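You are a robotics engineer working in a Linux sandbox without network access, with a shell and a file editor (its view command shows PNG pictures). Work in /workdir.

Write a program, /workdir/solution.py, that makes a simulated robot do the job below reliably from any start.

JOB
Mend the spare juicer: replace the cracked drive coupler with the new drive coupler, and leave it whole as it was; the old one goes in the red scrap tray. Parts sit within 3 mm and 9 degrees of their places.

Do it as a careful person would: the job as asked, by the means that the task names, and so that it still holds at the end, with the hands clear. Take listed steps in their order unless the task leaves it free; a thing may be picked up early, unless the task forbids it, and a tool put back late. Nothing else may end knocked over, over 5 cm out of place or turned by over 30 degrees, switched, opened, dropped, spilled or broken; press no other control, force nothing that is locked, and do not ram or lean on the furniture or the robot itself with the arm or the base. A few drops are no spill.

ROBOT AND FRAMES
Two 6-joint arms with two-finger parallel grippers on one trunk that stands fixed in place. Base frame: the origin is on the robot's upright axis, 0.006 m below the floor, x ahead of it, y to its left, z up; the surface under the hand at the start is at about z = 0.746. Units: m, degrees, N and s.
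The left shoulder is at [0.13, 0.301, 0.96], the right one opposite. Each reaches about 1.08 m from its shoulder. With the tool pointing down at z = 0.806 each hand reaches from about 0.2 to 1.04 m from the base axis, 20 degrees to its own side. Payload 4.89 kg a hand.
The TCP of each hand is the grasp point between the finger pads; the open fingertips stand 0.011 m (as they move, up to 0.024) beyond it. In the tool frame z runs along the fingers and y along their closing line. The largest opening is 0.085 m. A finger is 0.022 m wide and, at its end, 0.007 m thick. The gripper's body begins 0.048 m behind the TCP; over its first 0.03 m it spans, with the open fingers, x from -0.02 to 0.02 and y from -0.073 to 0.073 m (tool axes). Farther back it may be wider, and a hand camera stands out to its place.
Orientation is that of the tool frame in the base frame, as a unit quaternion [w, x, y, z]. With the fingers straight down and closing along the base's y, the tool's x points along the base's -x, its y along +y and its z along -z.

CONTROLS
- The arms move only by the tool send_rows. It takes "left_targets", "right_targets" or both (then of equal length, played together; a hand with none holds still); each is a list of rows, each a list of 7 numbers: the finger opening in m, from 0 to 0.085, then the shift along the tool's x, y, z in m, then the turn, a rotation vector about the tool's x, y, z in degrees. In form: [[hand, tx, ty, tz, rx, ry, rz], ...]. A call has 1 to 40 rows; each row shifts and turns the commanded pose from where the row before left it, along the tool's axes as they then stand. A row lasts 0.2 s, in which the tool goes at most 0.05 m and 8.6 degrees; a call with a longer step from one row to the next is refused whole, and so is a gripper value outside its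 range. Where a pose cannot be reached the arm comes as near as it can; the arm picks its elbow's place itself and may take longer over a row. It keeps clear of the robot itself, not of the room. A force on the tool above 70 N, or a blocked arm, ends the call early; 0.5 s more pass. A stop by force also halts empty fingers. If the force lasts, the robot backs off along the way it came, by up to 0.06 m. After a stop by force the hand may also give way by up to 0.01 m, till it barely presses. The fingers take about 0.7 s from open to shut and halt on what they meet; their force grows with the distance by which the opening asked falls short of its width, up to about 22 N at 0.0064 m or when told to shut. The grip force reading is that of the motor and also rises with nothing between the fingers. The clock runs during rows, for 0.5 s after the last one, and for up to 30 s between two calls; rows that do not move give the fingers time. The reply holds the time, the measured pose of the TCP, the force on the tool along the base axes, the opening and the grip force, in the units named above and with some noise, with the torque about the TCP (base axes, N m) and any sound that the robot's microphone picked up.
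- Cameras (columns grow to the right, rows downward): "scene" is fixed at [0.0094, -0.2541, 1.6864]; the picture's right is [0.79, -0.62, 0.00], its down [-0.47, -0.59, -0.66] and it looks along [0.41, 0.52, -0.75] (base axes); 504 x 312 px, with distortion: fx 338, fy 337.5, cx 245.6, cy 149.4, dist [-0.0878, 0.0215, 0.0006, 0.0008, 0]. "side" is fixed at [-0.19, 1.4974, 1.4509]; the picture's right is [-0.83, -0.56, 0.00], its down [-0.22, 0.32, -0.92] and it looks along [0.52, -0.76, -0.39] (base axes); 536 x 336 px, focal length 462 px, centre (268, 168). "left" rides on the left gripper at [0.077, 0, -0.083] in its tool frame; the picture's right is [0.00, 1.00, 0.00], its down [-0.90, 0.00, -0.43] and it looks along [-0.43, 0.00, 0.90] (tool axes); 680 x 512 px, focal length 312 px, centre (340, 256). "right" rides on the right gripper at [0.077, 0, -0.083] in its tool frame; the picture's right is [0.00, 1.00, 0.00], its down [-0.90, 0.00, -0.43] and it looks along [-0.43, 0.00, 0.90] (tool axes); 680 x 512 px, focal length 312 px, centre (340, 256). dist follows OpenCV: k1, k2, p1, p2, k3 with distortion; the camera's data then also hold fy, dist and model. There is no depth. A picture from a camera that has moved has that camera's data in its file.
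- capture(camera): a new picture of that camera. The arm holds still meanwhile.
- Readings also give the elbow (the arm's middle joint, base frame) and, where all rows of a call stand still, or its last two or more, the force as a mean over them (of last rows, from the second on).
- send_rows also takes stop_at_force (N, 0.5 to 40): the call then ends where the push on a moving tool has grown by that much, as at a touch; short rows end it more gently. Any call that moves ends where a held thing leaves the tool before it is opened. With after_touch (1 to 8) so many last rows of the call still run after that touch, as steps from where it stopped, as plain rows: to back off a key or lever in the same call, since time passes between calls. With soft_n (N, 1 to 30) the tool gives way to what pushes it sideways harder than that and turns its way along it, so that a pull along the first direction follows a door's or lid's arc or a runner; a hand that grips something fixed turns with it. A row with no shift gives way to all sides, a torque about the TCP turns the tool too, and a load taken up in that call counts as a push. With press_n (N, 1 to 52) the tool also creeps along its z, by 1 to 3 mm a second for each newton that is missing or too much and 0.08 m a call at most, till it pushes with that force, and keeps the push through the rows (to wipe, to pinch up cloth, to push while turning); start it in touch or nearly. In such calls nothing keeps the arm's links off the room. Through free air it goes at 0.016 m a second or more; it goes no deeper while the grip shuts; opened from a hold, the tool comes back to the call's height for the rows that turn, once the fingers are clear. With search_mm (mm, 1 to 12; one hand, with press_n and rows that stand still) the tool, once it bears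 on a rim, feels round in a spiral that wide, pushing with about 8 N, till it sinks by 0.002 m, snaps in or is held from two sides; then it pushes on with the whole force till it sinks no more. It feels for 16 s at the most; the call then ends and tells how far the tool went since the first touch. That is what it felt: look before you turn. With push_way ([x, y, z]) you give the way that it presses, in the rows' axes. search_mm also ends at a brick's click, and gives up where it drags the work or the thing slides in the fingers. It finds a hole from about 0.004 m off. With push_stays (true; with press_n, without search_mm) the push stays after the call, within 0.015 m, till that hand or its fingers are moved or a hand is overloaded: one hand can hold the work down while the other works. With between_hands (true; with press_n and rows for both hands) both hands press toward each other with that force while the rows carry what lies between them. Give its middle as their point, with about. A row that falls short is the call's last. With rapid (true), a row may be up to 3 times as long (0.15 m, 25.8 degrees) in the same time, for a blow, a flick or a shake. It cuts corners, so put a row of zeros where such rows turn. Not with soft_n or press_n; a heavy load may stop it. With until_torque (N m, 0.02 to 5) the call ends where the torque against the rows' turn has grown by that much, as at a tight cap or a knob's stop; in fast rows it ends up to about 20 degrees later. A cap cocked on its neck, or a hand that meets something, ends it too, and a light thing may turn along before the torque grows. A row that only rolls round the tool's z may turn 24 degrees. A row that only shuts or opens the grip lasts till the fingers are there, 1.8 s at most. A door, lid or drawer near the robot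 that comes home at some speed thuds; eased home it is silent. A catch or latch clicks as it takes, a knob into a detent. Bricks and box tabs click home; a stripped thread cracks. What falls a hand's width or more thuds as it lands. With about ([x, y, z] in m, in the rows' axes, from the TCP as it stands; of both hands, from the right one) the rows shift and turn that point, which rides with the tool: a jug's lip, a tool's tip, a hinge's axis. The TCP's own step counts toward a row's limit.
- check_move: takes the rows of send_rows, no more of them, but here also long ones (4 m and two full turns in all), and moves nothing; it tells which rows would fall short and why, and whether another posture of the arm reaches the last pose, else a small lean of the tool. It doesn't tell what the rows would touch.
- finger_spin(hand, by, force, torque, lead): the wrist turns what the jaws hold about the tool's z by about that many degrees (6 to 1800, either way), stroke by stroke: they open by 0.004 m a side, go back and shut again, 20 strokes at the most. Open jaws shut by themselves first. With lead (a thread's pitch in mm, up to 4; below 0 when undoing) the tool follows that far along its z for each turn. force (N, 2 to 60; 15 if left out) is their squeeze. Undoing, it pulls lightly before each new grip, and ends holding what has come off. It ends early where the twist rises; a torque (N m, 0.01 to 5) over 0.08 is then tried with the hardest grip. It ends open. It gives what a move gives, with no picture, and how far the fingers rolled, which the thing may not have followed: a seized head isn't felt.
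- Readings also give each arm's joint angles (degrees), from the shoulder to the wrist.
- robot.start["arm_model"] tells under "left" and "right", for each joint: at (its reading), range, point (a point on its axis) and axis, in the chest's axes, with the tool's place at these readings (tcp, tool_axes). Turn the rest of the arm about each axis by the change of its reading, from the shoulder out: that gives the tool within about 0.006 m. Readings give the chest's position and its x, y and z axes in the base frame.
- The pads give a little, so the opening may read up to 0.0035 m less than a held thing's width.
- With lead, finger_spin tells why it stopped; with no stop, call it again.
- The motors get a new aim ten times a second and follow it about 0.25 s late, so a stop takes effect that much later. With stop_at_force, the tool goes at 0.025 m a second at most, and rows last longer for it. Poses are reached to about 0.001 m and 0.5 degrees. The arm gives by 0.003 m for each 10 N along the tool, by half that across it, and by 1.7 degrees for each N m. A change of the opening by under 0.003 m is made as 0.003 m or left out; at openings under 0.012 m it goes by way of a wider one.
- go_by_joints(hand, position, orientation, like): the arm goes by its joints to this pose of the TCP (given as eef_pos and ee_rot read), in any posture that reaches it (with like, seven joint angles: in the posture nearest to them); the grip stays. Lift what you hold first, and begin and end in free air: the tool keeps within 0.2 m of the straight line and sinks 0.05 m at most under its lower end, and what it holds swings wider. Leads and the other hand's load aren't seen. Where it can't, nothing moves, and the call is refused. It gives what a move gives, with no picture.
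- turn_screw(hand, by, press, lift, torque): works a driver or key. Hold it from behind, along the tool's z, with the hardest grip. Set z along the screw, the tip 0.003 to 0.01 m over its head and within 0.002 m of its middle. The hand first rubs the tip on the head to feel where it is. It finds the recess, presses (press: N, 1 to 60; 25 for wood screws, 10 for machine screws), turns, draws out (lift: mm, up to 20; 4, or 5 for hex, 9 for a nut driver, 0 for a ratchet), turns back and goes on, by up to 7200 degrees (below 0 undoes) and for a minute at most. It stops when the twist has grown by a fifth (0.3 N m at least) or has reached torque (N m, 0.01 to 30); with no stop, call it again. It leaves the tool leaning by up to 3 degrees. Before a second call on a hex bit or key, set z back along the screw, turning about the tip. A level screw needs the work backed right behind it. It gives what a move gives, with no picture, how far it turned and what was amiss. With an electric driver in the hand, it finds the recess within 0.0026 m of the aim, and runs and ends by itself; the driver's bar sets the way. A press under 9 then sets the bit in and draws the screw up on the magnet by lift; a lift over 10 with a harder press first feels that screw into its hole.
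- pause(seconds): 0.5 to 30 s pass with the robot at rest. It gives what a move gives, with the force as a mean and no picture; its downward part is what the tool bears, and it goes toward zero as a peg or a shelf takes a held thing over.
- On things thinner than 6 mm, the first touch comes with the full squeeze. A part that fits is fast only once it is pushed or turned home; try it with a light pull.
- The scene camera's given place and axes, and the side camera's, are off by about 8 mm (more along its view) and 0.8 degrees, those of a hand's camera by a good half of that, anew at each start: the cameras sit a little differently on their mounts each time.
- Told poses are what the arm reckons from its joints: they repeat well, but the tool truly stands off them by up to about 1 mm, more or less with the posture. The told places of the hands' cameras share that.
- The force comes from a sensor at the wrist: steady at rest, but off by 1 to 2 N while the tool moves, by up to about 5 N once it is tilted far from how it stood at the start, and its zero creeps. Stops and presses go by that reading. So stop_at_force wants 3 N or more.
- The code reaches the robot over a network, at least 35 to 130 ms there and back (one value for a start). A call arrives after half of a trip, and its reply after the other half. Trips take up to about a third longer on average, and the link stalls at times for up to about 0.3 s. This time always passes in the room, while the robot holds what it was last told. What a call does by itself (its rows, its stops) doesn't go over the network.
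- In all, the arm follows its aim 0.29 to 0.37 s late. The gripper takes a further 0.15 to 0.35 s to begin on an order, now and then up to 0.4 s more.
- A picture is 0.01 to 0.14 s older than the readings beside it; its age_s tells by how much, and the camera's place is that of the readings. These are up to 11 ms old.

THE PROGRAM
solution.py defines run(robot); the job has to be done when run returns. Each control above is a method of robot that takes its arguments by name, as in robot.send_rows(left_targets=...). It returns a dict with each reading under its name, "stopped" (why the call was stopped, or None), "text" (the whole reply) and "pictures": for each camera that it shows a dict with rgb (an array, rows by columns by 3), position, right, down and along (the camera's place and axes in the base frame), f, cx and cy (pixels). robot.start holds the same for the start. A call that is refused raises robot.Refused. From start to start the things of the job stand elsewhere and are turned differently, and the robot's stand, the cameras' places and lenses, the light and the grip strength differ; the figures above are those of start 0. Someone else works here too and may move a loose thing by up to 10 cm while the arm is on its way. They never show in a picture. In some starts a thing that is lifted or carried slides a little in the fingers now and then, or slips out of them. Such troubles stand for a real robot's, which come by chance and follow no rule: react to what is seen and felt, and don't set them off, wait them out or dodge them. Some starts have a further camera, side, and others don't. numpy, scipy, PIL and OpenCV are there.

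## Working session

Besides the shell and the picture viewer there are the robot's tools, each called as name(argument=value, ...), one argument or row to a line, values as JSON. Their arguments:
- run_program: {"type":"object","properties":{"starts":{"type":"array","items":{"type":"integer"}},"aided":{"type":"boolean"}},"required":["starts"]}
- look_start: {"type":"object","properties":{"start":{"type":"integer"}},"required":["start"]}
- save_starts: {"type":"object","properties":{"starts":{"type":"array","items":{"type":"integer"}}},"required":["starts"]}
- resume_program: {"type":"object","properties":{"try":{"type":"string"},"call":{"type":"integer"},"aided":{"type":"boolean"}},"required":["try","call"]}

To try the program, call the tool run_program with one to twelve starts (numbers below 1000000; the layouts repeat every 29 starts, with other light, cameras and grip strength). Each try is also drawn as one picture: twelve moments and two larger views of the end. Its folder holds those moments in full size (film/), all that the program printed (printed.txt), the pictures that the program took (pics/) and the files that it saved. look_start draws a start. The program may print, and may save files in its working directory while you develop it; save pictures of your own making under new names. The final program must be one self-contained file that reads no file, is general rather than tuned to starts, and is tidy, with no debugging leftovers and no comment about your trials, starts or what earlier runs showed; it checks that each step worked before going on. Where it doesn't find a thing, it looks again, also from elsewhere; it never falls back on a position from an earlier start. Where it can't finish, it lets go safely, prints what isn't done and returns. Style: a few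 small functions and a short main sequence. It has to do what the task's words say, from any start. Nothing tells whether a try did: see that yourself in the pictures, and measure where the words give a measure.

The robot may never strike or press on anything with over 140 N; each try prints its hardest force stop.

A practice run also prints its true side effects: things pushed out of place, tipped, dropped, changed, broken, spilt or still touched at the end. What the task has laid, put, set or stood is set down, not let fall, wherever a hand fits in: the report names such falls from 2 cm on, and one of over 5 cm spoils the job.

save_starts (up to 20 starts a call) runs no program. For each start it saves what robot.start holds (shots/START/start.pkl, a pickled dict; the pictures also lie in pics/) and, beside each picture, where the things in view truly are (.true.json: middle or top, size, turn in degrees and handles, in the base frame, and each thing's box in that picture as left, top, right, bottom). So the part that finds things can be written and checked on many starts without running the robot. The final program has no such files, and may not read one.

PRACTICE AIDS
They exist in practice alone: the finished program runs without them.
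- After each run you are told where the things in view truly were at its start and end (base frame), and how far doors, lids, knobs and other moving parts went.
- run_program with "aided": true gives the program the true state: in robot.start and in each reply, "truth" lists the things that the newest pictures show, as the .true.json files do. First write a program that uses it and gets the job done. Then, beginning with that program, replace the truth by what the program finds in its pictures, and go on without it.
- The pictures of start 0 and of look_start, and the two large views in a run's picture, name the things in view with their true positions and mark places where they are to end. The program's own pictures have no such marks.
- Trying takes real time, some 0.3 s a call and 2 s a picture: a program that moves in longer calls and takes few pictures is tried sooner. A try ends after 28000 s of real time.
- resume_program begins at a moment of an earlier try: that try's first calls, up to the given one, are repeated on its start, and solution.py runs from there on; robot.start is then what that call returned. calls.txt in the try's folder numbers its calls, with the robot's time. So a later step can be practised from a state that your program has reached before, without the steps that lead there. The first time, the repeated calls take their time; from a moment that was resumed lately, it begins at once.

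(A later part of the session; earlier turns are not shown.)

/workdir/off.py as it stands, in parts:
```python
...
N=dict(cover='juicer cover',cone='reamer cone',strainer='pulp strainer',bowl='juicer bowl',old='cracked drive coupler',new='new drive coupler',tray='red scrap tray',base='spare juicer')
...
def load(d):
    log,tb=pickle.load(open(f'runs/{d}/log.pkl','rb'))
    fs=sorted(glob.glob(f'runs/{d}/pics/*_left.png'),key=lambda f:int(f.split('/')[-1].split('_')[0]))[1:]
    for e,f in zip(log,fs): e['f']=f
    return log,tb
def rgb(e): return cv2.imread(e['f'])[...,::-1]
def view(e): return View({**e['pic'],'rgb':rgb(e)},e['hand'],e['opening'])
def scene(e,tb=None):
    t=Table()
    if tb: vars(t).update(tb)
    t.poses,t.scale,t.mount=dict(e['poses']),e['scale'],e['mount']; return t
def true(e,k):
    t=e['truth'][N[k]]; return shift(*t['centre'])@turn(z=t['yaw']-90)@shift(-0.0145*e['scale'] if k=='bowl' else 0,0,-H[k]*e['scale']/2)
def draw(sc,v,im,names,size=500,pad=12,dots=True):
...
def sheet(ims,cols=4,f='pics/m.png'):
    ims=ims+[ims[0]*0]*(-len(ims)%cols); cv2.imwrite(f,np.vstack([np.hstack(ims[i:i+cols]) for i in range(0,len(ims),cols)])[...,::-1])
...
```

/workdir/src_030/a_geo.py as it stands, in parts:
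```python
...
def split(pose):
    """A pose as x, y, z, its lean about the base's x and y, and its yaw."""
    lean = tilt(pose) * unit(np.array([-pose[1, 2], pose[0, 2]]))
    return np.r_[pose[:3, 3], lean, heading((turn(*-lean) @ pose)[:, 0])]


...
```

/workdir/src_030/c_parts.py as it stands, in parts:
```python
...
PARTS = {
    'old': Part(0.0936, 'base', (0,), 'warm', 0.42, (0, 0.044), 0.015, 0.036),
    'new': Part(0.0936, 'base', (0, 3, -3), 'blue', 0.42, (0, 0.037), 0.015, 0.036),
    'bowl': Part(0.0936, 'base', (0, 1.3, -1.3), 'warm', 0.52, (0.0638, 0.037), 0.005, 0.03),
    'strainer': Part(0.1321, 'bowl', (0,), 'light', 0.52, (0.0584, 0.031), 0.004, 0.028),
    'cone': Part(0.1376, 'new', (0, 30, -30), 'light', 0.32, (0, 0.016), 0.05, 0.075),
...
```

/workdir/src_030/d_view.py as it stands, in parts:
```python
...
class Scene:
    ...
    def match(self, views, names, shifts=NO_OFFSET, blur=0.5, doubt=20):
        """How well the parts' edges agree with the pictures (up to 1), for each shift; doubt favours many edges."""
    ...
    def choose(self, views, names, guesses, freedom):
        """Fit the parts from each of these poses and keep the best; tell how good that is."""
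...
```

```bash
cd /workdir && cat > t39.py <<'EOF'
from off import *
import sys
ims=[]
for a in sys.argv[2:]:
    run,*idx=a.split(':'); log,tb=load(run); name=sys.argv[1]
    for ij in idx:
        es=[log[int(i)] for i in ij.split(',')]; e=es[-1]; T=scene(e,tb); vs=[view(x) for x in es]
        T.poses[name]=true(e,name); b=T.match(vs,[name],blur=2)[0]
        s=T.choose(vs,[name],[true(e,name)],[0.005,0.005,0.001,2,2,10])
        print(a,ij,'true blur2 %.2f fit %.2f'%(b,s),'rise %.0f tilt %d'%(1e3*(true(e,name)[2,3]-T.level-PARTS[name].seat*T.scale),e['truth'][N[name]]['tilt']),[round(T.match([v],[name])[0],2) for v in vs])
        ims.append(draw(T,vs[0],rgb(es[0]),['strainer'],300,dots=False))
sheet(ims,len(ims))
EOF
grep -E "fit p[0-9]+ cone" runs/031_start2004/out.txt | tail -12 | cut -c5-130 | awk 'NR%2'; python3 t39.py cone 031_start2013:63,64:66,67 031_start2004:57,58:60,61
echo; for d in runs/01[3-6]_* runs/023_* runs/029_* runs/030_*; do [ -f $d/out.txt ] && awk -v d=${d:5} '/> (pick|park|seat|scrap)/{m=$4" "$5} /left hand\): the held thing/{printf "%s %s z=%s prev=%s\n", d, m, z_of($0), p} / l [0-9]+ \[/{p=z_of($0)} function z_of(s,  a){sub(/.* l [0-9]+ \[ */,"",s); split(s,a," +"); return a[3]}' $d/out.txt; done | head -20
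```

```text
c40    fit p13 cone 0.58 [850.3 192.8 934.   -0.7  -0.3 -94.2] ERR cone [0.1 0.2 0.6] yaw -0.2 tilt 0.8/0
c47    fit p15 cone 0.68 [701.  120.2 740.4  -0.    0.  -94.4] ERR cone [-0.   0.2  1. ] yaw -0.4 tilt 0.0/0
c224    fit p58 cone 0.63 [701.1 119.7 779.9  -0.8   0.  -94.4] ERR cone [0.1 0.1 0.5] yaw -0.4 tilt 0.8/0
c239    fit p61 cone 0.35 [ 906.4  244.2  916.1   66.7  -82.1 -126.4] ERR cone [36.  32.8 -5.6] yaw -31.4 tilt 105.7/1
c252    fit p64 cone 0.26 [866.7 222.1 922.   34.5 119.7 -19.7] ERR cone [39.3 21.6 -8.2] yaw -14.7 tilt 124.6/1
c258    fit p66 cone 0.31 [1037.8  398.6  777.4   17.5 -120.7 -174.3] ERR cone [ 163.9  201.1 -151.7] yaw 10.7 tilt 122.0/1
031_start2013:63,64:66,67 63,64 true blur2 0.16 fit 0.38 rise 0 tilt 1 [np.float64(0.41), np.float64(0.31)]
031_start2013:63,64:66,67 66,67 true blur2 0.16 fit 0.30 rise 0 tilt 1 [np.float64(0.35), np.float64(0.22)]
031_start2004:57,58:60,61 57,58 true blur2 0.20 fit 0.32 rise -106 tilt 0 [np.float64(-0.02), np.float64(0.62)]
031_start2004:57,58:60,61 60,61 true blur2 0.21 fit 0.39 rise 0 tilt 1 [np.float64(0.42), np.float64(0.31)]

013_start0 pick ('cone',) z=957.6 prev=910.1
014_start5 park cone z=795.9 prev=829.6
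014_start5 park cone z=960.2 prev=927.6
015_start17 pick ('strainer',) z=824.2 prev=784.6
016_start12 park strainer z=829.1 prev=863.3
029_start20 park cover z=862.2 prev=885.5
030_start2005 park cover z=865.8 prev=889.3
030_start2007 seat cone z=934.9 prev=814.4
030_start2017 park strainer z=848.8 prev=965.3
```

View /workdir/pics/m.png

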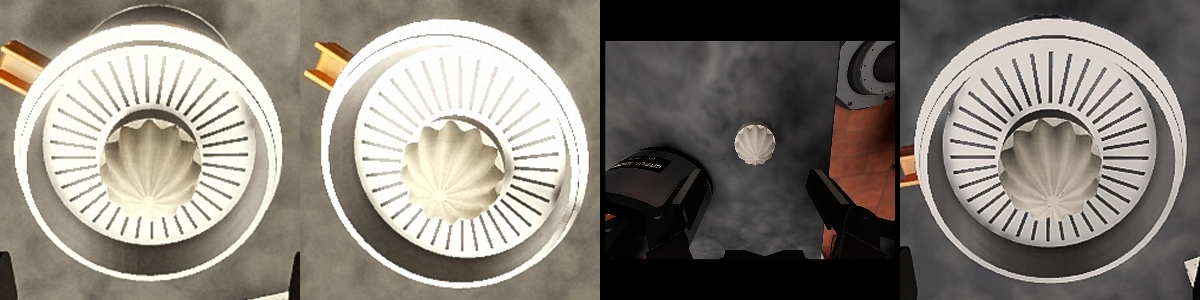

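```bash
cd /workdir && ls && wc -l src/* && cat src/g_job.py
```

```text
aided.py
build.py
cal.pkl
dims.json
dims.py
drop_all.py
drop_seat.py
e1.py
e10.py
e11.py
e12.py
e13.py
e14.py
e15.py
e16.py
e17.py
e18.py
e19.py
e2.py
e3.py
e4.py
e5.py
e6.py
e7.py
e8.py
e9.py
ed.py
fitdims.py
lib0.py
mont.py
off.py
pics
rep.py
runs
seg.sh
shots
solution.py
src
src_016
src_024
src_030
start0
summ.py
t1.py
t10.py
t11.py
t12.py
t13.py
t14.py
t15.out
t15.py
t16.py
t17.py
t18.py
t19.py
t2.py
t20.py
t21.py
t22.py
t23.py
t24.py
t25.py
t26.py
t27.py
t28.py
t29.py
t3.py
t30.py
t31.py
t32.py
t33.py
t34.py
t35.py
t36.py
t37.py
t38.py
t39.py
t4.py
t5.py
t6.py
t7.py
t8.py
t9.py
tr.py
vis.py
x_check.py
x_lie.py
   69 src/a_geo.py
   53 src/b_shape.py
   42 src/c_parts.py
  238 src/d_view.py
   95 src/e_table.py
  110 src/f_arm.py
  467 src/g_job.py
   68 src/z_debug.py
 1142 total
# ---------------------------------------------------------------- handling the parts

TRIES = 7
OVERVIEWS = [(0.42, 0.4, 0), (0.42, 0.0, 0), (0.66, 0.0, 10), (0.75, 0.4, 10)]  # x, y, lean
CLOSE_UPS = [(90, 0), (0, 30), (-90, 0)]  # side, lean


def nudges(twists):
    """Small shifts, in a spiral, and turns with which to feel for a seat."""
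    for step, twist in product(range(8), twists):
        yield turn(z=137.5 * step) @ shift(0.0008 * step ** 0.5) @ turn(z=twist - 137.5 * step)


def overlaps(balls, obstacles):
    """For each ball that is over an obstacle, how far it would have to go aside, or up, to clear it."""
    aside = balls[:, 3:] + obstacles[:, 2] + 0.01 - norm(balls[:, None, :2] - obstacles[:, :2], axis=2)
    return aside[aside > 0], (obstacles[:, 3] - balls[:, 2:3] + balls[:, 3:])[aside > 0]


class Mender:
    """The left hand looks and carries; the right one steadies the juicer."""

    def __init__(self, robot):
        self.robot, self.left, self.right = robot, Arm(robot, 'left'), Arm(robot, 'right')
        self.table, self.stack = Table(), list(WHOLE)
        self.held, self.in_hand = None, None

    # ------------------------------------------------------------ getting about

    def trouble(self, arm, hands, target=None):
        """For each pose of the hand, how far it is out of reach or in the way of things other than the target."""
        obstacles = self.table.obstacles(but=self.held)
        if target is not None:
            obstacles = obstacles[norm(obstacles[:, :2] - target[:2], axis=1) > np.minimum(obstacles[:, 2], 0.06)]
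        found = []
        for balls, strain in map(arm.limbs, hands):
            aside, up = overlaps(balls, obstacles)
            found.append(3 * strain + np.minimum(3 * aside, up).max(initial=0))
        return np.array(found)

    def best(self, options, target=None):
        """Of (pose, cost) pairs for the left hand, the cheapest pose; a leaning one has to be free and in reach."""
        hands, costs = zip(*options)
        trouble = self.trouble(self.left, hands, target)
        for index in np.argsort(costs + 300 * trouble):
            lean = tilt(hands[index])
            if lean < 7 or (lean < 25 or trouble[index] < 0.01) and self.left.reaches(hands[index]):
                return hands[index]
        raise Missed('there is no room for the hand')

    def travel(self, arm, goal):
        """Go to goal over the top of whatever stands on the way."""
        path = [arm.hand()] + arm.between(arm.hand(), goal, 0.035)
        obstacles, needs = self.table.obstacles(but=self.held), []
        for pose in path:
            balls = arm.limbs(pose)[0]
            if self.held and arm is self.left:
                load, radius = pose @ self.in_hand, SHAPES[self.held].radius * self.table.scale
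                balls = np.vstack([balls, [*load[:2, 3], self.table.span(self.held, load)[0] + radius, radius]])
            needs.append(pose[2, 3] + overlaps(balls, obstacles)[1].max() + 0.02)
        heights = ndimage.grey_dilation(needs, structure=[-0.06, -0.04, -0.02, 0, 0, 0, -0.02, -0.04, -0.06], mode='nearest')
        path = [shift(z=max(0, height - pose[2, 3])) @ pose for pose, height in zip(path, heights)]
        if needs[-1] - 0.02 < goal[2, 3]:
            return arm.move(*path, goal)
        arm.move(*path)
        if arm.feel(goal, 6):
            raise Missed('the hand met something')

    # ------------------------------------------------------------ looking

    def picture(self):
        picture = self.robot.capture(camera='left')['pictures']['left']
        return View(picture, self.left.hand(), self.left.read('opening'))

    def look(self, point, height, angle=None, lean=0):
        """A picture from about this height over a point, with the camera on the side that angle gives."""
        self.left.grip = 0 if self.held else OPEN
        over = self.left.facing(point)
        side = 0 if angle is None else angle - yaw(over)
        self.travel(self.left, self.best(
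            (over @ turn(y=lean + more) @ turn(z=side + off) @ shift(z=height + back), abs(more) / 30 + abs(off) / 60 + back * 10)
            for more, off, back in product(range(-24, 50, 8), (0, 45, -45, 90, -90, 180), (0, 0.04, 0.1, 0.2))))
        return self.picture()

    def overviews(self, aside=0):
        for x, y, lean in OVERVIEWS:
            self.travel(self.left, shift(x, y + aside, 1.21) @ turn(z=180) @ turn(y=lean))
            yield self.picture()

    def around(self, point):
        """Pictures of the table round a point, then of all of it."""
        point = np.r_[point[:2], self.table.level]
        for height, angle in ((0.26, 0), (0.3, 100), (0.3, -100)):
            yield self.look(point, height, yaw(self.left.facing(point)) + angle)
        yield from self.overviews()

    def survey(self):
        """Find the juicer, the tray, the new coupler and the free parts of the table."""
        self.stand_by()
        tried = np.zeros((0, 3))
        for aside in (0, 0.08, -0.04, 0.14, 0.04):
            table = self.table = Table()
            far, height = list(self.overviews(aside)), PARTS['strainer'].seat * table.scale
            guesses = table.likely(far, ['strainer'], [shift(z=table.level + height)], height)
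            guesses = [guess for guess in guesses if sum(norm(tried - guess[:3, 3], axis=1) < 0.05) < 2]
            if not guesses:
                continue
            table.poses['strainer'], tried = guesses[0], np.vstack([tried, guesses[0][:3, 3]])
            top = tried[-1] + (0, 0, 0.095)
            with suppress(Missed):
                near = [self.look(top, 0.06, yaw(self.left.facing(top)) + angle, lean) for angle, lean in CLOSE_UPS]
                if table.calibrate(near, far):
                    table.chart(far + near)
                    any(map(table.find_tray, far))
                    return self.search('new', chain(far, self.around(top)), top, 1)
        raise Failed('the juicer was not found')

    def recognise(self, view, names, span=0.02):
        """Fit the parts to a picture, near where they are thought to be; tell whether they are there."""
        table, first = self.table, names[0]
        last = table.poses[first]
        square = first in COUPLERS and tilt(last) < 45
        angles = range(-40, 50, 10) if square else range(-30, 31, 2) if span > 0.02 else (0,)
        guess = shift(*last[:3, 3]) @ turn(z=yaw(last)) if tilt(last) < 6 else last
        turned = [guess @ turn(z=angle) for angle in angles]
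        guesses = [guess] + table.rank([view], names, turned, offsets(span, 0.002))[:2]
        if first == 'base':
            there = table.choose([view], names, guesses, [0.005, 0.005, 0, 0, 0, 2]) > 0.38
        else:
            score, pose = table.choose([view], names, guesses, [0.005, 0.005, 0.001, 0, 0, 5]), table.poses[first]
            leaning = table.fit([view], names, [0.005, 0.005, 0.004, 8, 8, 5])
            if tilt(last) < 45 and leaning < score + 0.1:
                table.poses[first] = pose
            if square:
                table.poses[first] = table.poses[first] @ turn(z=90 * round((yaw(table.poses['base']) - yaw(pose)) / 90))
            there = max(score, leaning) > PARTS[first].sure
        if not there:
            table.place(names, last)
        return there

    def inspect(self, names):
        """Look at the parts from close by; tell whether they are there."""
        for _ in range(3):
            pose = self.table.poses[names[-1]]
            top = np.r_[self.table.middle(names[-1])[:2], max(self.table.span(name, self.table.poses[name])[1] for name in names)]
            if not self.recognise(self.look(top, 0.045, yaw(pose)), names):
                return False
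            if norm(self.table.middle(names[-1])[:2] - top[:2]) < 0.015:
                return True
        return False

    def search(self, name, views, last, radius):
        """Find a part, standing or lying, on the table or the juicer, in a widening circle round a point."""
        table, names, part, base = self.table, [name], PARTS[name], self.table.poses['base']
        postures = [turn(z=yaw(base) + angle) for angle in ((0, 30, 60) if name in COUPLERS else (0,))]
        postures += [turn(z=angle) @ turn(y=lean) @ shift(z=-0.025)
                     for angle, lean in product(range(0, 360, 15), FALLEN.get(name, ()))]
        postures = [table.rest(name, posture, table.level) for posture in postures]
        aloft = name in table.poses and norm(last[:2] - base[:2, 3]) < 0.1
        perches = [shift(*base[:2, 3], part.seat * table.scale + rise) @ posture
                   for rise in np.arange(0, 0.025, 0.006) for posture in postures if aloft]
        for count, pair in enumerate(pairwise(views)):
            circle = norm(GRID - last[:2], axis=2) < radius + 0.1 * count
            guesses = table.likely(pair, names, postures, 0.02, circle)[:10]
            guesses += table.rank(pair, names, perches, offsets(0.048, 0.003))[:5]
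            if table.choose(pair, names, guesses, [0.005, 0.005, 0.001, 2, 2, 10]) > 0.3 and self.inspect(names):
                return
        raise Failed(f'the {LABELS[name]} was not found')

    def locate_juicer(self):
        """Bring up to date where the juicer stands, with all that sits on it."""
        table = self.table
        fixed = {name: table.poses[name] for name in self.stack if name not in LOOSE}
        if not self.inspect(self.stack):
            views = self.around(table.middle('base'))
            if not any(self.recognise(view, self.stack, 0.11) and self.inspect(self.stack) for view in views):
                raise Failed('the juicer was lost from sight')
        if 'bowl' in self.stack and norm((table.poses['base'] - fixed['base'])[:2, 3]) < PLAY:
            table.poses.update(fixed)

    def locate_tray(self):
        table = self.table
        if not any(map(table.find_tray, self.overviews() if table.tray is None else self.around(table.tray))):
            raise Failed('the scrap tray was not found')

    def locate(self, name, afresh):
        """Bring up to date where a part is."""
        last = self.table.middle(name)
        if name in self.stack or name == 'new':
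            self.locate_juicer()
        if name not in self.stack and (afresh or not self.inspect([name])):
            self.search(name, self.around(last), last, 0.14)

    def confirm(self, name, pose, within=0.007):
        """Make sure that a part stands where it was put."""
        self.table.poses[name] = pose
        there, found = self.inspect([name]), self.table.poses[name]
        if not there or norm((found - pose)[:3, 3]) > within or tilt(found) > 5:
            raise Missed('it did not stay where it was put')

    def check_hold(self, view):
        """See how the held part sits in the fingers; tell whether that could be made out."""
        if self.left.read('opening') < 0.4 * PARTS[self.held].width:
            raise Missed('it slipped out of the fingers')
        weight = -self.left.read('force')[2]
        if weight > 10:
            self.left.feel(shift(z=-0.15) @ view.hand, weight)
            self.release()
            raise Missed('the juicer came up with it')
        names, turns = [self.held], self.held in PERIODS
        guesses = [view.hand @ self.in_hand @ turn(z=angle) for angle in ((0, -10, 10) if turns else (0,))]
        guesses += self.table.rank([view], names, guesses, offsets(0.008, 0.001, np.arange(-0.01, 0.006, 0.001)))[:1]
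        seen = self.table.choose([view], names, guesses, [0.002, 0.002, 0.003, 2, 2, 4 * turns]) > 0.27
        if seen:
            self.in_hand = inv(view.hand) @ self.table.poses[self.held]
        return seen

    # ------------------------------------------------------------ taking and putting down

    def grasps(self, name):
        """Ways to take a part where it is, as (pose of the hand, cost)."""
        pose, part, scale = self.table.poses[name], PARTS[name], self.table.scale
        if tilt(pose) > 45:
            pose = pose @ turn(z=heading(-pose[2]))  # close level, however it has rolled
        radius, height = np.multiply(part.pinch, scale)
        sides = range(-180, 180, 30) if radius else (0, 90, -90, 180)
        for side, way, lean in product(sides, {radius, -radius}, (0,) if radius else range(-120, 121, 10)):
            grasp = turn(z=side) @ shift(0, way, height) @ turn(y=lean) @ shift(z=fingertip(part.width * scale) - 0.011)
            if name != 'bowl' or grasp[0, 3] < 0.7 * radius:
                hand, askew = pose @ grasp, abs(side) / 200 + abs(lean) / 10 + 2 * (abs(lean) > 90)
                yield hand, askew + tilt(hand) ** 2 / 600 + norm(hand[:2, 3] - self.left.shoulder[:2])

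    def reach_for(self, name):
        """Bring the left hand before a part, if it can so that it may seat it too; return where it grips."""
        table = self.table
        hands, costs = zip(*self.grasps(name))
        carry = table.poses['base'] @ shift(z=PARTS[name].seat + 0.07) @ inv(table.poses[name])
        costs += np.minimum(0.9, 100 * self.trouble(self.left, [carry @ hand for hand in hands], table.middle('base')))
        hand = self.best(zip(hands, costs), table.middle(name))
        self.travel(self.left, hand @ shift(z=0.05))
        return hand

    def grip(self, name, approach):
        part = PARTS[name]
        self.left.grip = part.gap
        hand = approach(name)
        self.left.feel(hand, 6)
        if norm((self.left.hand() - hand)[:3, 3]) > 0.006:
            raise Missed('the fingers met something')
        self.left.fingers(0)
        if not 0.4 * part.width < self.left.read('opening') < part.width * self.table.scale + 0.01:
            raise Missed('the fingers did not get it')
        self.held, self.in_hand = name, inv(self.left.hand()) @ self.table.poses[name]
        self.stack = [other for other in self.stack if other != name]

    def pick(self, name):
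        table, pose = self.table, self.table.poses[name]
        off_axis = norm((pose - table.poses['base'])[:2, 3])
        stuck = name in COUPLERS and off_axis < 0.006 and tilt(pose) < 10
        self.grip(name, self.steady if stuck else self.reach_for)
        rise = self.stack_top() - table.span(name, pose)[0] + 0.02 if off_axis < 0.06 else 0.04
        self.left.move(shift(z=rise) @ self.left.hand(), step=0.008)
        if stuck:
            self.left.move(shift(z=0.05) @ self.left.hand())
            self.stand_by()

    def steady(self, name):
        """Bring the left hand over a coupler and hold the juicer down by its collar with the right one."""
        table = self.table
        self.right.grip = 0.052 * table.scale
        collar = self.right.facing(apply(table.poses['base'], np.array([0, 0, 0.1012 * table.scale])))
        options = []
        for swing, lean in product(range(-45, 46, 15), (50, 58)):
            hold = collar @ turn(z=swing) @ shift(0.002, 0, 0.009) @ turn(y=lean) @ shift(z=fingertip(self.right.grip))
            holds = [hold, hold @ shift(z=0.14)]
            balls = np.vstack([self.right.limbs(pose)[0] for pose in holds])
            cost = 300 * self.trouble(self.right, holds, collar[:, 3]).max() + abs(swing) / 100
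            for hand, _ in self.grasps(name):
                if tilt(hand) < 8:
                    own = self.left.limbs(hand)[0]
                    crowding = np.maximum(0, 0.025 + own[:, 3:] + balls[:, 3] - norm(own[:, None, :3] - balls[:, :3], axis=2))
                    options.append((cost + 300 * self.trouble(self.left, [hand], collar[:, 3])[0] + 30 * crowding.sum(), hand, hold))
        _, hand, hold = min(options, key=lambda option: option[0])
        self.travel(self.left, hand @ shift(z=0.1))
        self.travel(self.right, shift(z=0.02) @ hold @ shift(z=0.14))
        self.right.move(shift(z=0.012) @ hold, step=0.015)
        if not self.right.feel(shift(z=-0.012) @ hold):
            raise Missed('the right hand did not find the juicer')
        self.right.press(42, 3, push_stays=True)
        return hand

    def stand_by(self):
        """Take the right hand out of the left one's way."""
        if tilt(self.right.hand()) > 30:
            if self.right.read('force')[2] > 15:
                self.right.press(2, 2)
            self.right.move(shift(z=0.015) @ self.right.hand(), step=0.008)
            self.right.move(self.right.hand() @ shift(z=0.14), step=0.02)
        self.travel(self.right, self.right.facing(self.right.shoulder + (0.3, -0.2, 0.24)))

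    def stack_top(self):
        return max(self.table.span(name, self.table.poses[name])[1] for name in self.stack)

    def lower(self, hand):
        """Lower the held part until it bears on something."""
        width = self.left.read('opening')
        self.left.feel(hand)
        if self.left.read('opening') < 0.8 * width - 0.001:
            raise Missed('it slipped in the fingers')

    def release(self):
        self.table.poses[self.held] = self.left.hand() @ self.in_hand
        self.left.fingers(PARTS[self.held].gap)
        self.held = None
        self.left.move(self.left.hand() @ shift(z=0.05), step=0.012)

    def set_down(self, spots, floor):
        """Stand the held part on the best of these (spot, cost) pairs."""
        table, name, options = self.table, self.held, []
        askew = tilt(self.in_hand)
        leans = np.arange(0, max(31, askew - 40), 10) if name in FALLEN else (0,)  # it rights itself when let go
        for (spot, cost), off, lean in product(spots, range(-180, 180, 45), leans):
            turned = turn(z=yaw(table.poses['base']) + off)
            x, y = lean * unit(-(turned @ inv(self.in_hand))[:2, 2] if askew > 40 else self.left.shoulder[:2] - spot)
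            pose = table.rest(name, shift(*spot) @ turn(-y, x) @ turned, floor)
            options.append((pose @ inv(self.in_hand), cost + abs(off) / 45 + lean / 5))
        hands, costs = zip(*options)
        costs += 300 * np.array([self.left.limbs(shift(z=0.08) @ hand)[1] for hand in hands])
        hand = self.best(zip(hands, costs), table.tray if floor > table.level else None)
        self.travel(self.left, shift(z=0.07) @ hand)
        known = self.check_hold(self.picture())
        self.lower(shift(z=-0.014) @ hand)
        pose = self.left.hand() @ self.in_hand
        if known and abs(table.span(name, pose)[0] - floor) > 0.011:
            table.bare &= norm(GRID - pose[:2, 3], axis=2) > 0.04
            raise Missed('it did not come down on a free spot')
        self.release()
        self.confirm(name, shift(*pose[:2, 3], floor) @ turn(z=yaw(pose)), within=0.03)

    def park(self):
        """Stand the held part on a free spot near the juicer."""
        table, radius = self.table, SHAPES[self.held].radius * self.table.scale
        room = depth_in(table.bare) - radius
        for x, y, r, _ in table.obstacles(but=self.held)[1:]:
            room = np.minimum(room, norm(GRID - (x, y), axis=2) - r - radius)
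        reach = norm(GRID - self.left.shoulder[:2], axis=2)
        cost = (norm(GRID - table.middle('base')[:2], axis=2) + 5 * np.maximum(0, 0.06 - room) + 500 * np.maximum(0, 0.02 - room)
                + 20 * np.maximum(0, abs(reach - 0.57) - 0.2) + 20 * np.maximum(0, 0.32 - GRID[..., 0]))[::6, ::6].ravel()
        self.set_down([(GRID[::6, ::6].reshape(-1, 2)[i], cost[i]) for i in np.argsort(cost)[:80]], table.level)

    def scrap(self):
        """Stand the cracked coupler in the tray."""
        self.locate_tray()
        self.set_down([(self.table.tray, 0)], self.table.level + 0.004)
        self.locate_tray()
        if not self.table.in_tray('old'):
            raise Missed('it is not in the tray')

    def push_home(self, hand):
        """Lower the held part toward its seat; return by how much it stays short of it."""
        self.lower(shift(z=-0.006) @ hand)
        short = (self.left.hand() - hand)[2, 3]
        if self.held in COUPLERS and -0.005 < short < 0.028:
            for force, seconds in ((22, 2), (52, 8), (2, 2)):
                self.left.press(force, seconds)
            short = max(0, (self.left.hand() - hand)[2, 3])
        return short

    def seat(self):
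        """Put the held part on the juicer, feeling for the way in."""
        table, name, part = self.table, self.held, PARTS[self.held]
        guide = table.poses[part.guide]
        angle = yaw(guide if name == 'cone' else table.poses['base'])
        goal = shift(*guide[:2, 3], table.level + part.seat * table.scale) @ turn(z=angle)
        above = clear = self.stack_top() - goal[2, 3] + 0.015
        self.travel(self.left, shift(z=clear) @ goal @ inv(self.in_hand))
        for nudge in nudges(part.twists):
            view = self.picture()
            if not self.check_hold(view) or tilt(self.in_hand) > 8:
                break
            if name in ('new', 'cone') and table.match([view], self.stack) < 0.4:
                break
            hand = goal @ nudge @ inv(self.in_hand)
            self.left.move(shift(z=above - 0.002) @ hand)
            short = self.push_home(hand)
            if short < -0.005:
                break
            if short < 0.003:
                self.release()
                self.confirm(name, goal)
                return self.settle(name, goal)
            above = min(clear, short + 0.025)
            self.left.move(shift(z=above) @ hand, step=0.008)
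        self.left.move(shift(z=clear) @ self.left.hand(), step=0.008)
        self.park()
        self.locate_juicer()
        raise Missed('it did not go in')

    def settle(self, name, goal):
        """Line a seated part up with the juicer: the coupler may have moved it, the others slide in their play."""
        if name in COUPLERS:
            self.table.poses[name] = goal
            self.inspect(self.stack + [name])
        for _ in range(2):
            pose = self.table.poses[name]
            way = (self.table.poses['base'] - pose)[:2, 3]
            if PARTS[name].guide in LOOSE and norm(way) > 0.0016:
                self.grip(name, self.reach_for)
                self.left.feel(shift(*way) @ self.left.hand())
                self.release()
                self.confirm(name, shift(*way) @ pose)
        self.stack.append(name)

    def recover(self):
        """After a step that failed: let go of nothing that is held, and get both hands into free air."""
        self.left.send(np.zeros((8, 6)))
        if self.held and self.left.read('opening') < 0.4 * PARTS[self.held].width:
            self.table.poses[self.held] = self.table.rest(self.held, self.left.hand() @ self.in_hand, self.table.level)
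            self.held = None
        if not self.held and self.left.grip == 0:
            self.left.fingers(min(OPEN, self.left.read('opening') + 0.02))
        self.left.follow([shift(z=0.06) @ self.left.hand()], 0.012)
        self.stand_by()

    def bring(self, name, put):
        """Take a part and put it somewhere; one that had fallen over is stood up first."""
        for attempt in range(TRIES):
            try:
                if not self.held:
                    self.locate(name, afresh=attempt > 0)
                    if put == self.scrap and self.table.in_tray(name):
                        return
                    self.pick(name)
                upright = self.check_hold(self.picture()) and tilt(self.in_hand) < 8
                if upright or put != self.seat:
                    return put()
                self.park()
            except Missed as trouble:
                print(f'{LABELS[name]}: {trouble}; trying again')
                self.recover()
        raise Failed(f'the {LABELS[name]} could not be put in its place')

    def withdraw(self):
        """Set down what is still held and take both hands clear."""
        with suppress(Failed, Missed, self.robot.Refused):
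            self.recover()
            if self.held:
                self.park()
        if self.held:
            self.left.feel(shift(z=self.table.level - self.left.hand()[2, 3]) @ self.left.hand())
            self.left.fingers(PARTS[self.held].gap)
        self.left.follow([shift(z=max(0, 1.1 - self.left.hand()[2, 3])) @ self.left.hand()], 0.03)


def run(robot):
    mender = Mender(robot)
    steps = [(name, mender.park, 'taken off') for name in reversed(LOOSE)]
    steps += [('old', mender.scrap, 'scrapped')] + [(name, mender.seat, 'fitted') for name in ['new'] + LOOSE]
    try:
        mender.survey()
        while steps:
            mender.bring(*steps[0][:2])
            steps.pop(0)
        print('The juicer is mended.')
    except (Failed, Missed, robot.Refused) as trouble:
        print(f'Stopped: {trouble}.', '; '.join(f'{LABELS[name]} not {done}' for name, _, done in steps))
    mender.withdraw()
```

```bash
cd /workdir && cat src/a_geo.py src/b_shape.py src/c_parts.py
```

```text
"""Mend the spare juicer: take it apart, swap the drive coupler and build it up again."""
from collections import namedtuple
from contextlib import suppress
from itertools import chain, pairwise, product

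import cv2
import numpy as np
from numpy.linalg import inv, norm
from scipy import ndimage
from scipy.optimize import least_squares
from scipy.spatial.transform import Rotation


class Failed(Exception):
    """The job cannot go on."""


class Missed(Exception):
    """A step did not work and may be tried again."""


# ---------------------------------------------------------------- poses (4 x 4; metres, degrees)

def shift(x=0.0, y=0.0, z=0.0):
    pose = np.eye(4)
    pose[:3, 3] = x, y, z
    return pose


def turn(x=0.0, y=0.0, z=0.0):
    pose = np.eye(4)
    pose[:3, :3] = cv2.Rodrigues(np.radians([x, y, z]))[0]
    return pose


def apply(pose, points):
    return points @ pose[:3, :3].T + pose[:3, 3]


def unit(vectors):
    return vectors / (norm(vectors, axis=-1, keepdims=True) + 1e-12)


def wrap(angle, period=360):
    return (angle + period / 2) % period - period / 2


def heading(vector):
    return np.degrees(np.arctan2(vector[1], vector[0]))


def tilt(pose):
    return np.degrees(np.arccos(np.clip(pose[2, 2], -1, 1)))


def split(pose):
    """A pose as x, y, z, its lean about the base's x and y, and its yaw."""
    lean = tilt(pose) * unit(np.array([-pose[1, 2], pose[0, 2]]))
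    return np.r_[pose[:3, 3], lean, heading((turn(*-lean) @ pose)[:, 0])]


def join(values):
    return shift(*values[:3]) @ turn(*values[3:5]) @ turn(z=values[5])


def yaw(pose):
    return split(pose)[5]


# ---------------------------------------------------------------- what the parts look like

class Shape:
    """A turned profile (radius, height) plus blocks (x, x, y, y, z, z), given in mm; x points to the spout."""

    def __init__(self, profile, blocks=()):
        self.profile = np.array(profile) / 1000
        self.blocks = np.reshape(blocks, (-1, 3, 2)) / 1000
        self.hull = np.vstack([self.profile, self.profile[1] * (1, 0), self.blocks[:, ::2, 1]])
        self.radius, self.height = self.hull.max(0)
        section = cv2.fillPoly(np.zeros((256, 256), np.uint8), [np.int32(self.profile * 2000 + (0, 8))], 1)
        self.section = cv2.erode(section, np.ones((3, 3))) > 0
        self.straight = list(self.block_edges())

    def circles(self, eye):
        """Sharp bends of the profile show all round, soft ones only on the outline."""
        sides = unit(np.diff(self.profile, axis=0))
        for (r, z), below, above in zip(self.profile[1:], sides, sides[1:]):
            a = np.linspace(0, 2 * np.pi, int(20 + 1000 * r), endpoint=False)
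            sight = np.c_[z - eye[2] + 0 * a, eye[0] * np.cos(a) + eye[1] * np.sin(a) - r]
            shows = (below @ above < 0.7) | ((sight @ below) * (sight @ above) < 0)
            yield np.c_[r * np.cos(a), r * np.sin(a), z + 0 * a, -np.sin(a), np.cos(a), 0 * a][shows]

    def block_edges(self):
        for block in self.blocks:
            for a, b in product(np.array(list(product(*block))), repeat=2):
                if np.count_nonzero(b - a) == 1 and (b - a).sum() > 0.005:
                    points = np.linspace(a, b, int(norm(b - a) / 0.0025) + 2)[1:-1]
                    yield np.c_[points, 0 * points + unit(b - a)]

    def outlines(self, eye):
        for a, b in zip(self.profile, self.profile[1:]):
            if b[1] - a[1] > 0.004:
                r, z = np.linspace(a, b, int(norm(b - a) / 0.0025) + 2)[1:-1].T
                slope = (b[0] - a[0]) / (b[1] - a[1])
                cos = (r + slope * (eye[2] - z)) / norm(eye[:2])
                for side in (-1, 1):
                    angle = np.arctan2(eye[1], eye[0]) + side * np.arccos(np.clip(cos, -1, 1))
                    c, s = np.cos(angle), np.sin(angle)
                    yield np.c_[r * c, r * s, z, slope * c, slope * s, 1 + 0 * z][abs(cos) < 0.9]

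    def edges(self, eye):
        """Points and directions of the edges that may show from the eye."""
        return np.hsplit(np.concatenate([*self.straight, *self.circles(eye), *self.outlines(eye)]), 2)

    def holds(self, points):
        x, y, z = np.moveaxis(points, -1, 0)
        inside = self.section[tuple(np.clip([z * 2000 + 8, np.hypot(x, y) * 2000], 0, 255).astype(int))]
        for block in self.blocks:
            inside |= ((points > block[:, 0] + 0.0002) & (points < block[:, 1] - 0.0002)).all(-1)
        return inside


class Reamer(Shape):
    """A dome with twelve ribs on a round rim; their feet draw a star."""

    def __init__(self, profile):
        super().__init__(profile)
        (r, self.rim), a = self.profile[3], np.linspace(0, 2 * np.pi, 97)
        star = np.c_[r * self.ribs(a) * np.cos(a), r * self.ribs(a) * np.sin(a), self.rim + 0 * a]
        self.straight = [np.c_[(star[1:] + star[:-1]) / 2, unit(np.diff(star, axis=0))]]

    def ribs(self, angle):
        return 1 - 0.155 * np.sin(6 * angle) ** 2

    def holds(self, points):
        x, y, z = np.moveaxis(points, -1, 0)
        size = np.where(z > self.rim, self.ribs(np.arctan2(y, x)) + 0.02, 1)
        return super().holds(np.stack([x / size, y / size, z], -1))


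@SHAPES@

# seat: height of its foot on the juicer; guide: the part that centres it; twists: turns to try if it
# doesn't go in; sure: how well its edges have to match; pinch: radius and height at which the pads
# take it; width: what they take; gap: their opening on the way there.
Part = namedtuple('Part', 'seat guide twists colour sure pinch width gap')
PARTS = {
    'old': Part(0.0936, 'base', (0,), 'warm', 0.42, (0, 0.044), 0.015, 0.036),
    'new': Part(0.0936, 'base', (0, 3, -3), 'blue', 0.42, (0, 0.037), 0.015, 0.036),
    'bowl': Part(0.0936, 'base', (0, 1.3, -1.3), 'warm', 0.52, (0.0638, 0.037), 0.005, 0.03),
    'strainer': Part(0.1321, 'bowl', (0,), 'light', 0.52, (0.0584, 0.031), 0.004, 0.028),
    'cone': Part(0.1376, 'new', (0, 30, -30), 'light', 0.32, (0, 0.016), 0.05, 0.075),
    'cover': Part(0.1505, 'strainer', (0,), 'light', 0.38, (0, 0.064), 0.024, 0.05),
}
PERIODS = {'bowl': 360, 'cone': 30}  # the turn after which it looks the same
FALLEN = {'old': (76, 102, 126), 'new': (102,), 'cone': (103, 121)}  # its tilts when it lies or leans
SPOUT = np.array([0.08, 0, 0.026])  # the top of the bowl's spout
PLAY = 0.003  # how far the loose parts can shift on the juicer
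LOOSE = ['bowl', 'strainer', 'cone', 'cover']
WHOLE = ['base', 'old'] + LOOSE
COUPLERS = ['old', 'new']
LABELS = {'base': 'juicer', 'old': 'cracked coupler', 'new': 'new coupler', **{name: name for name in LOOSE}}
```

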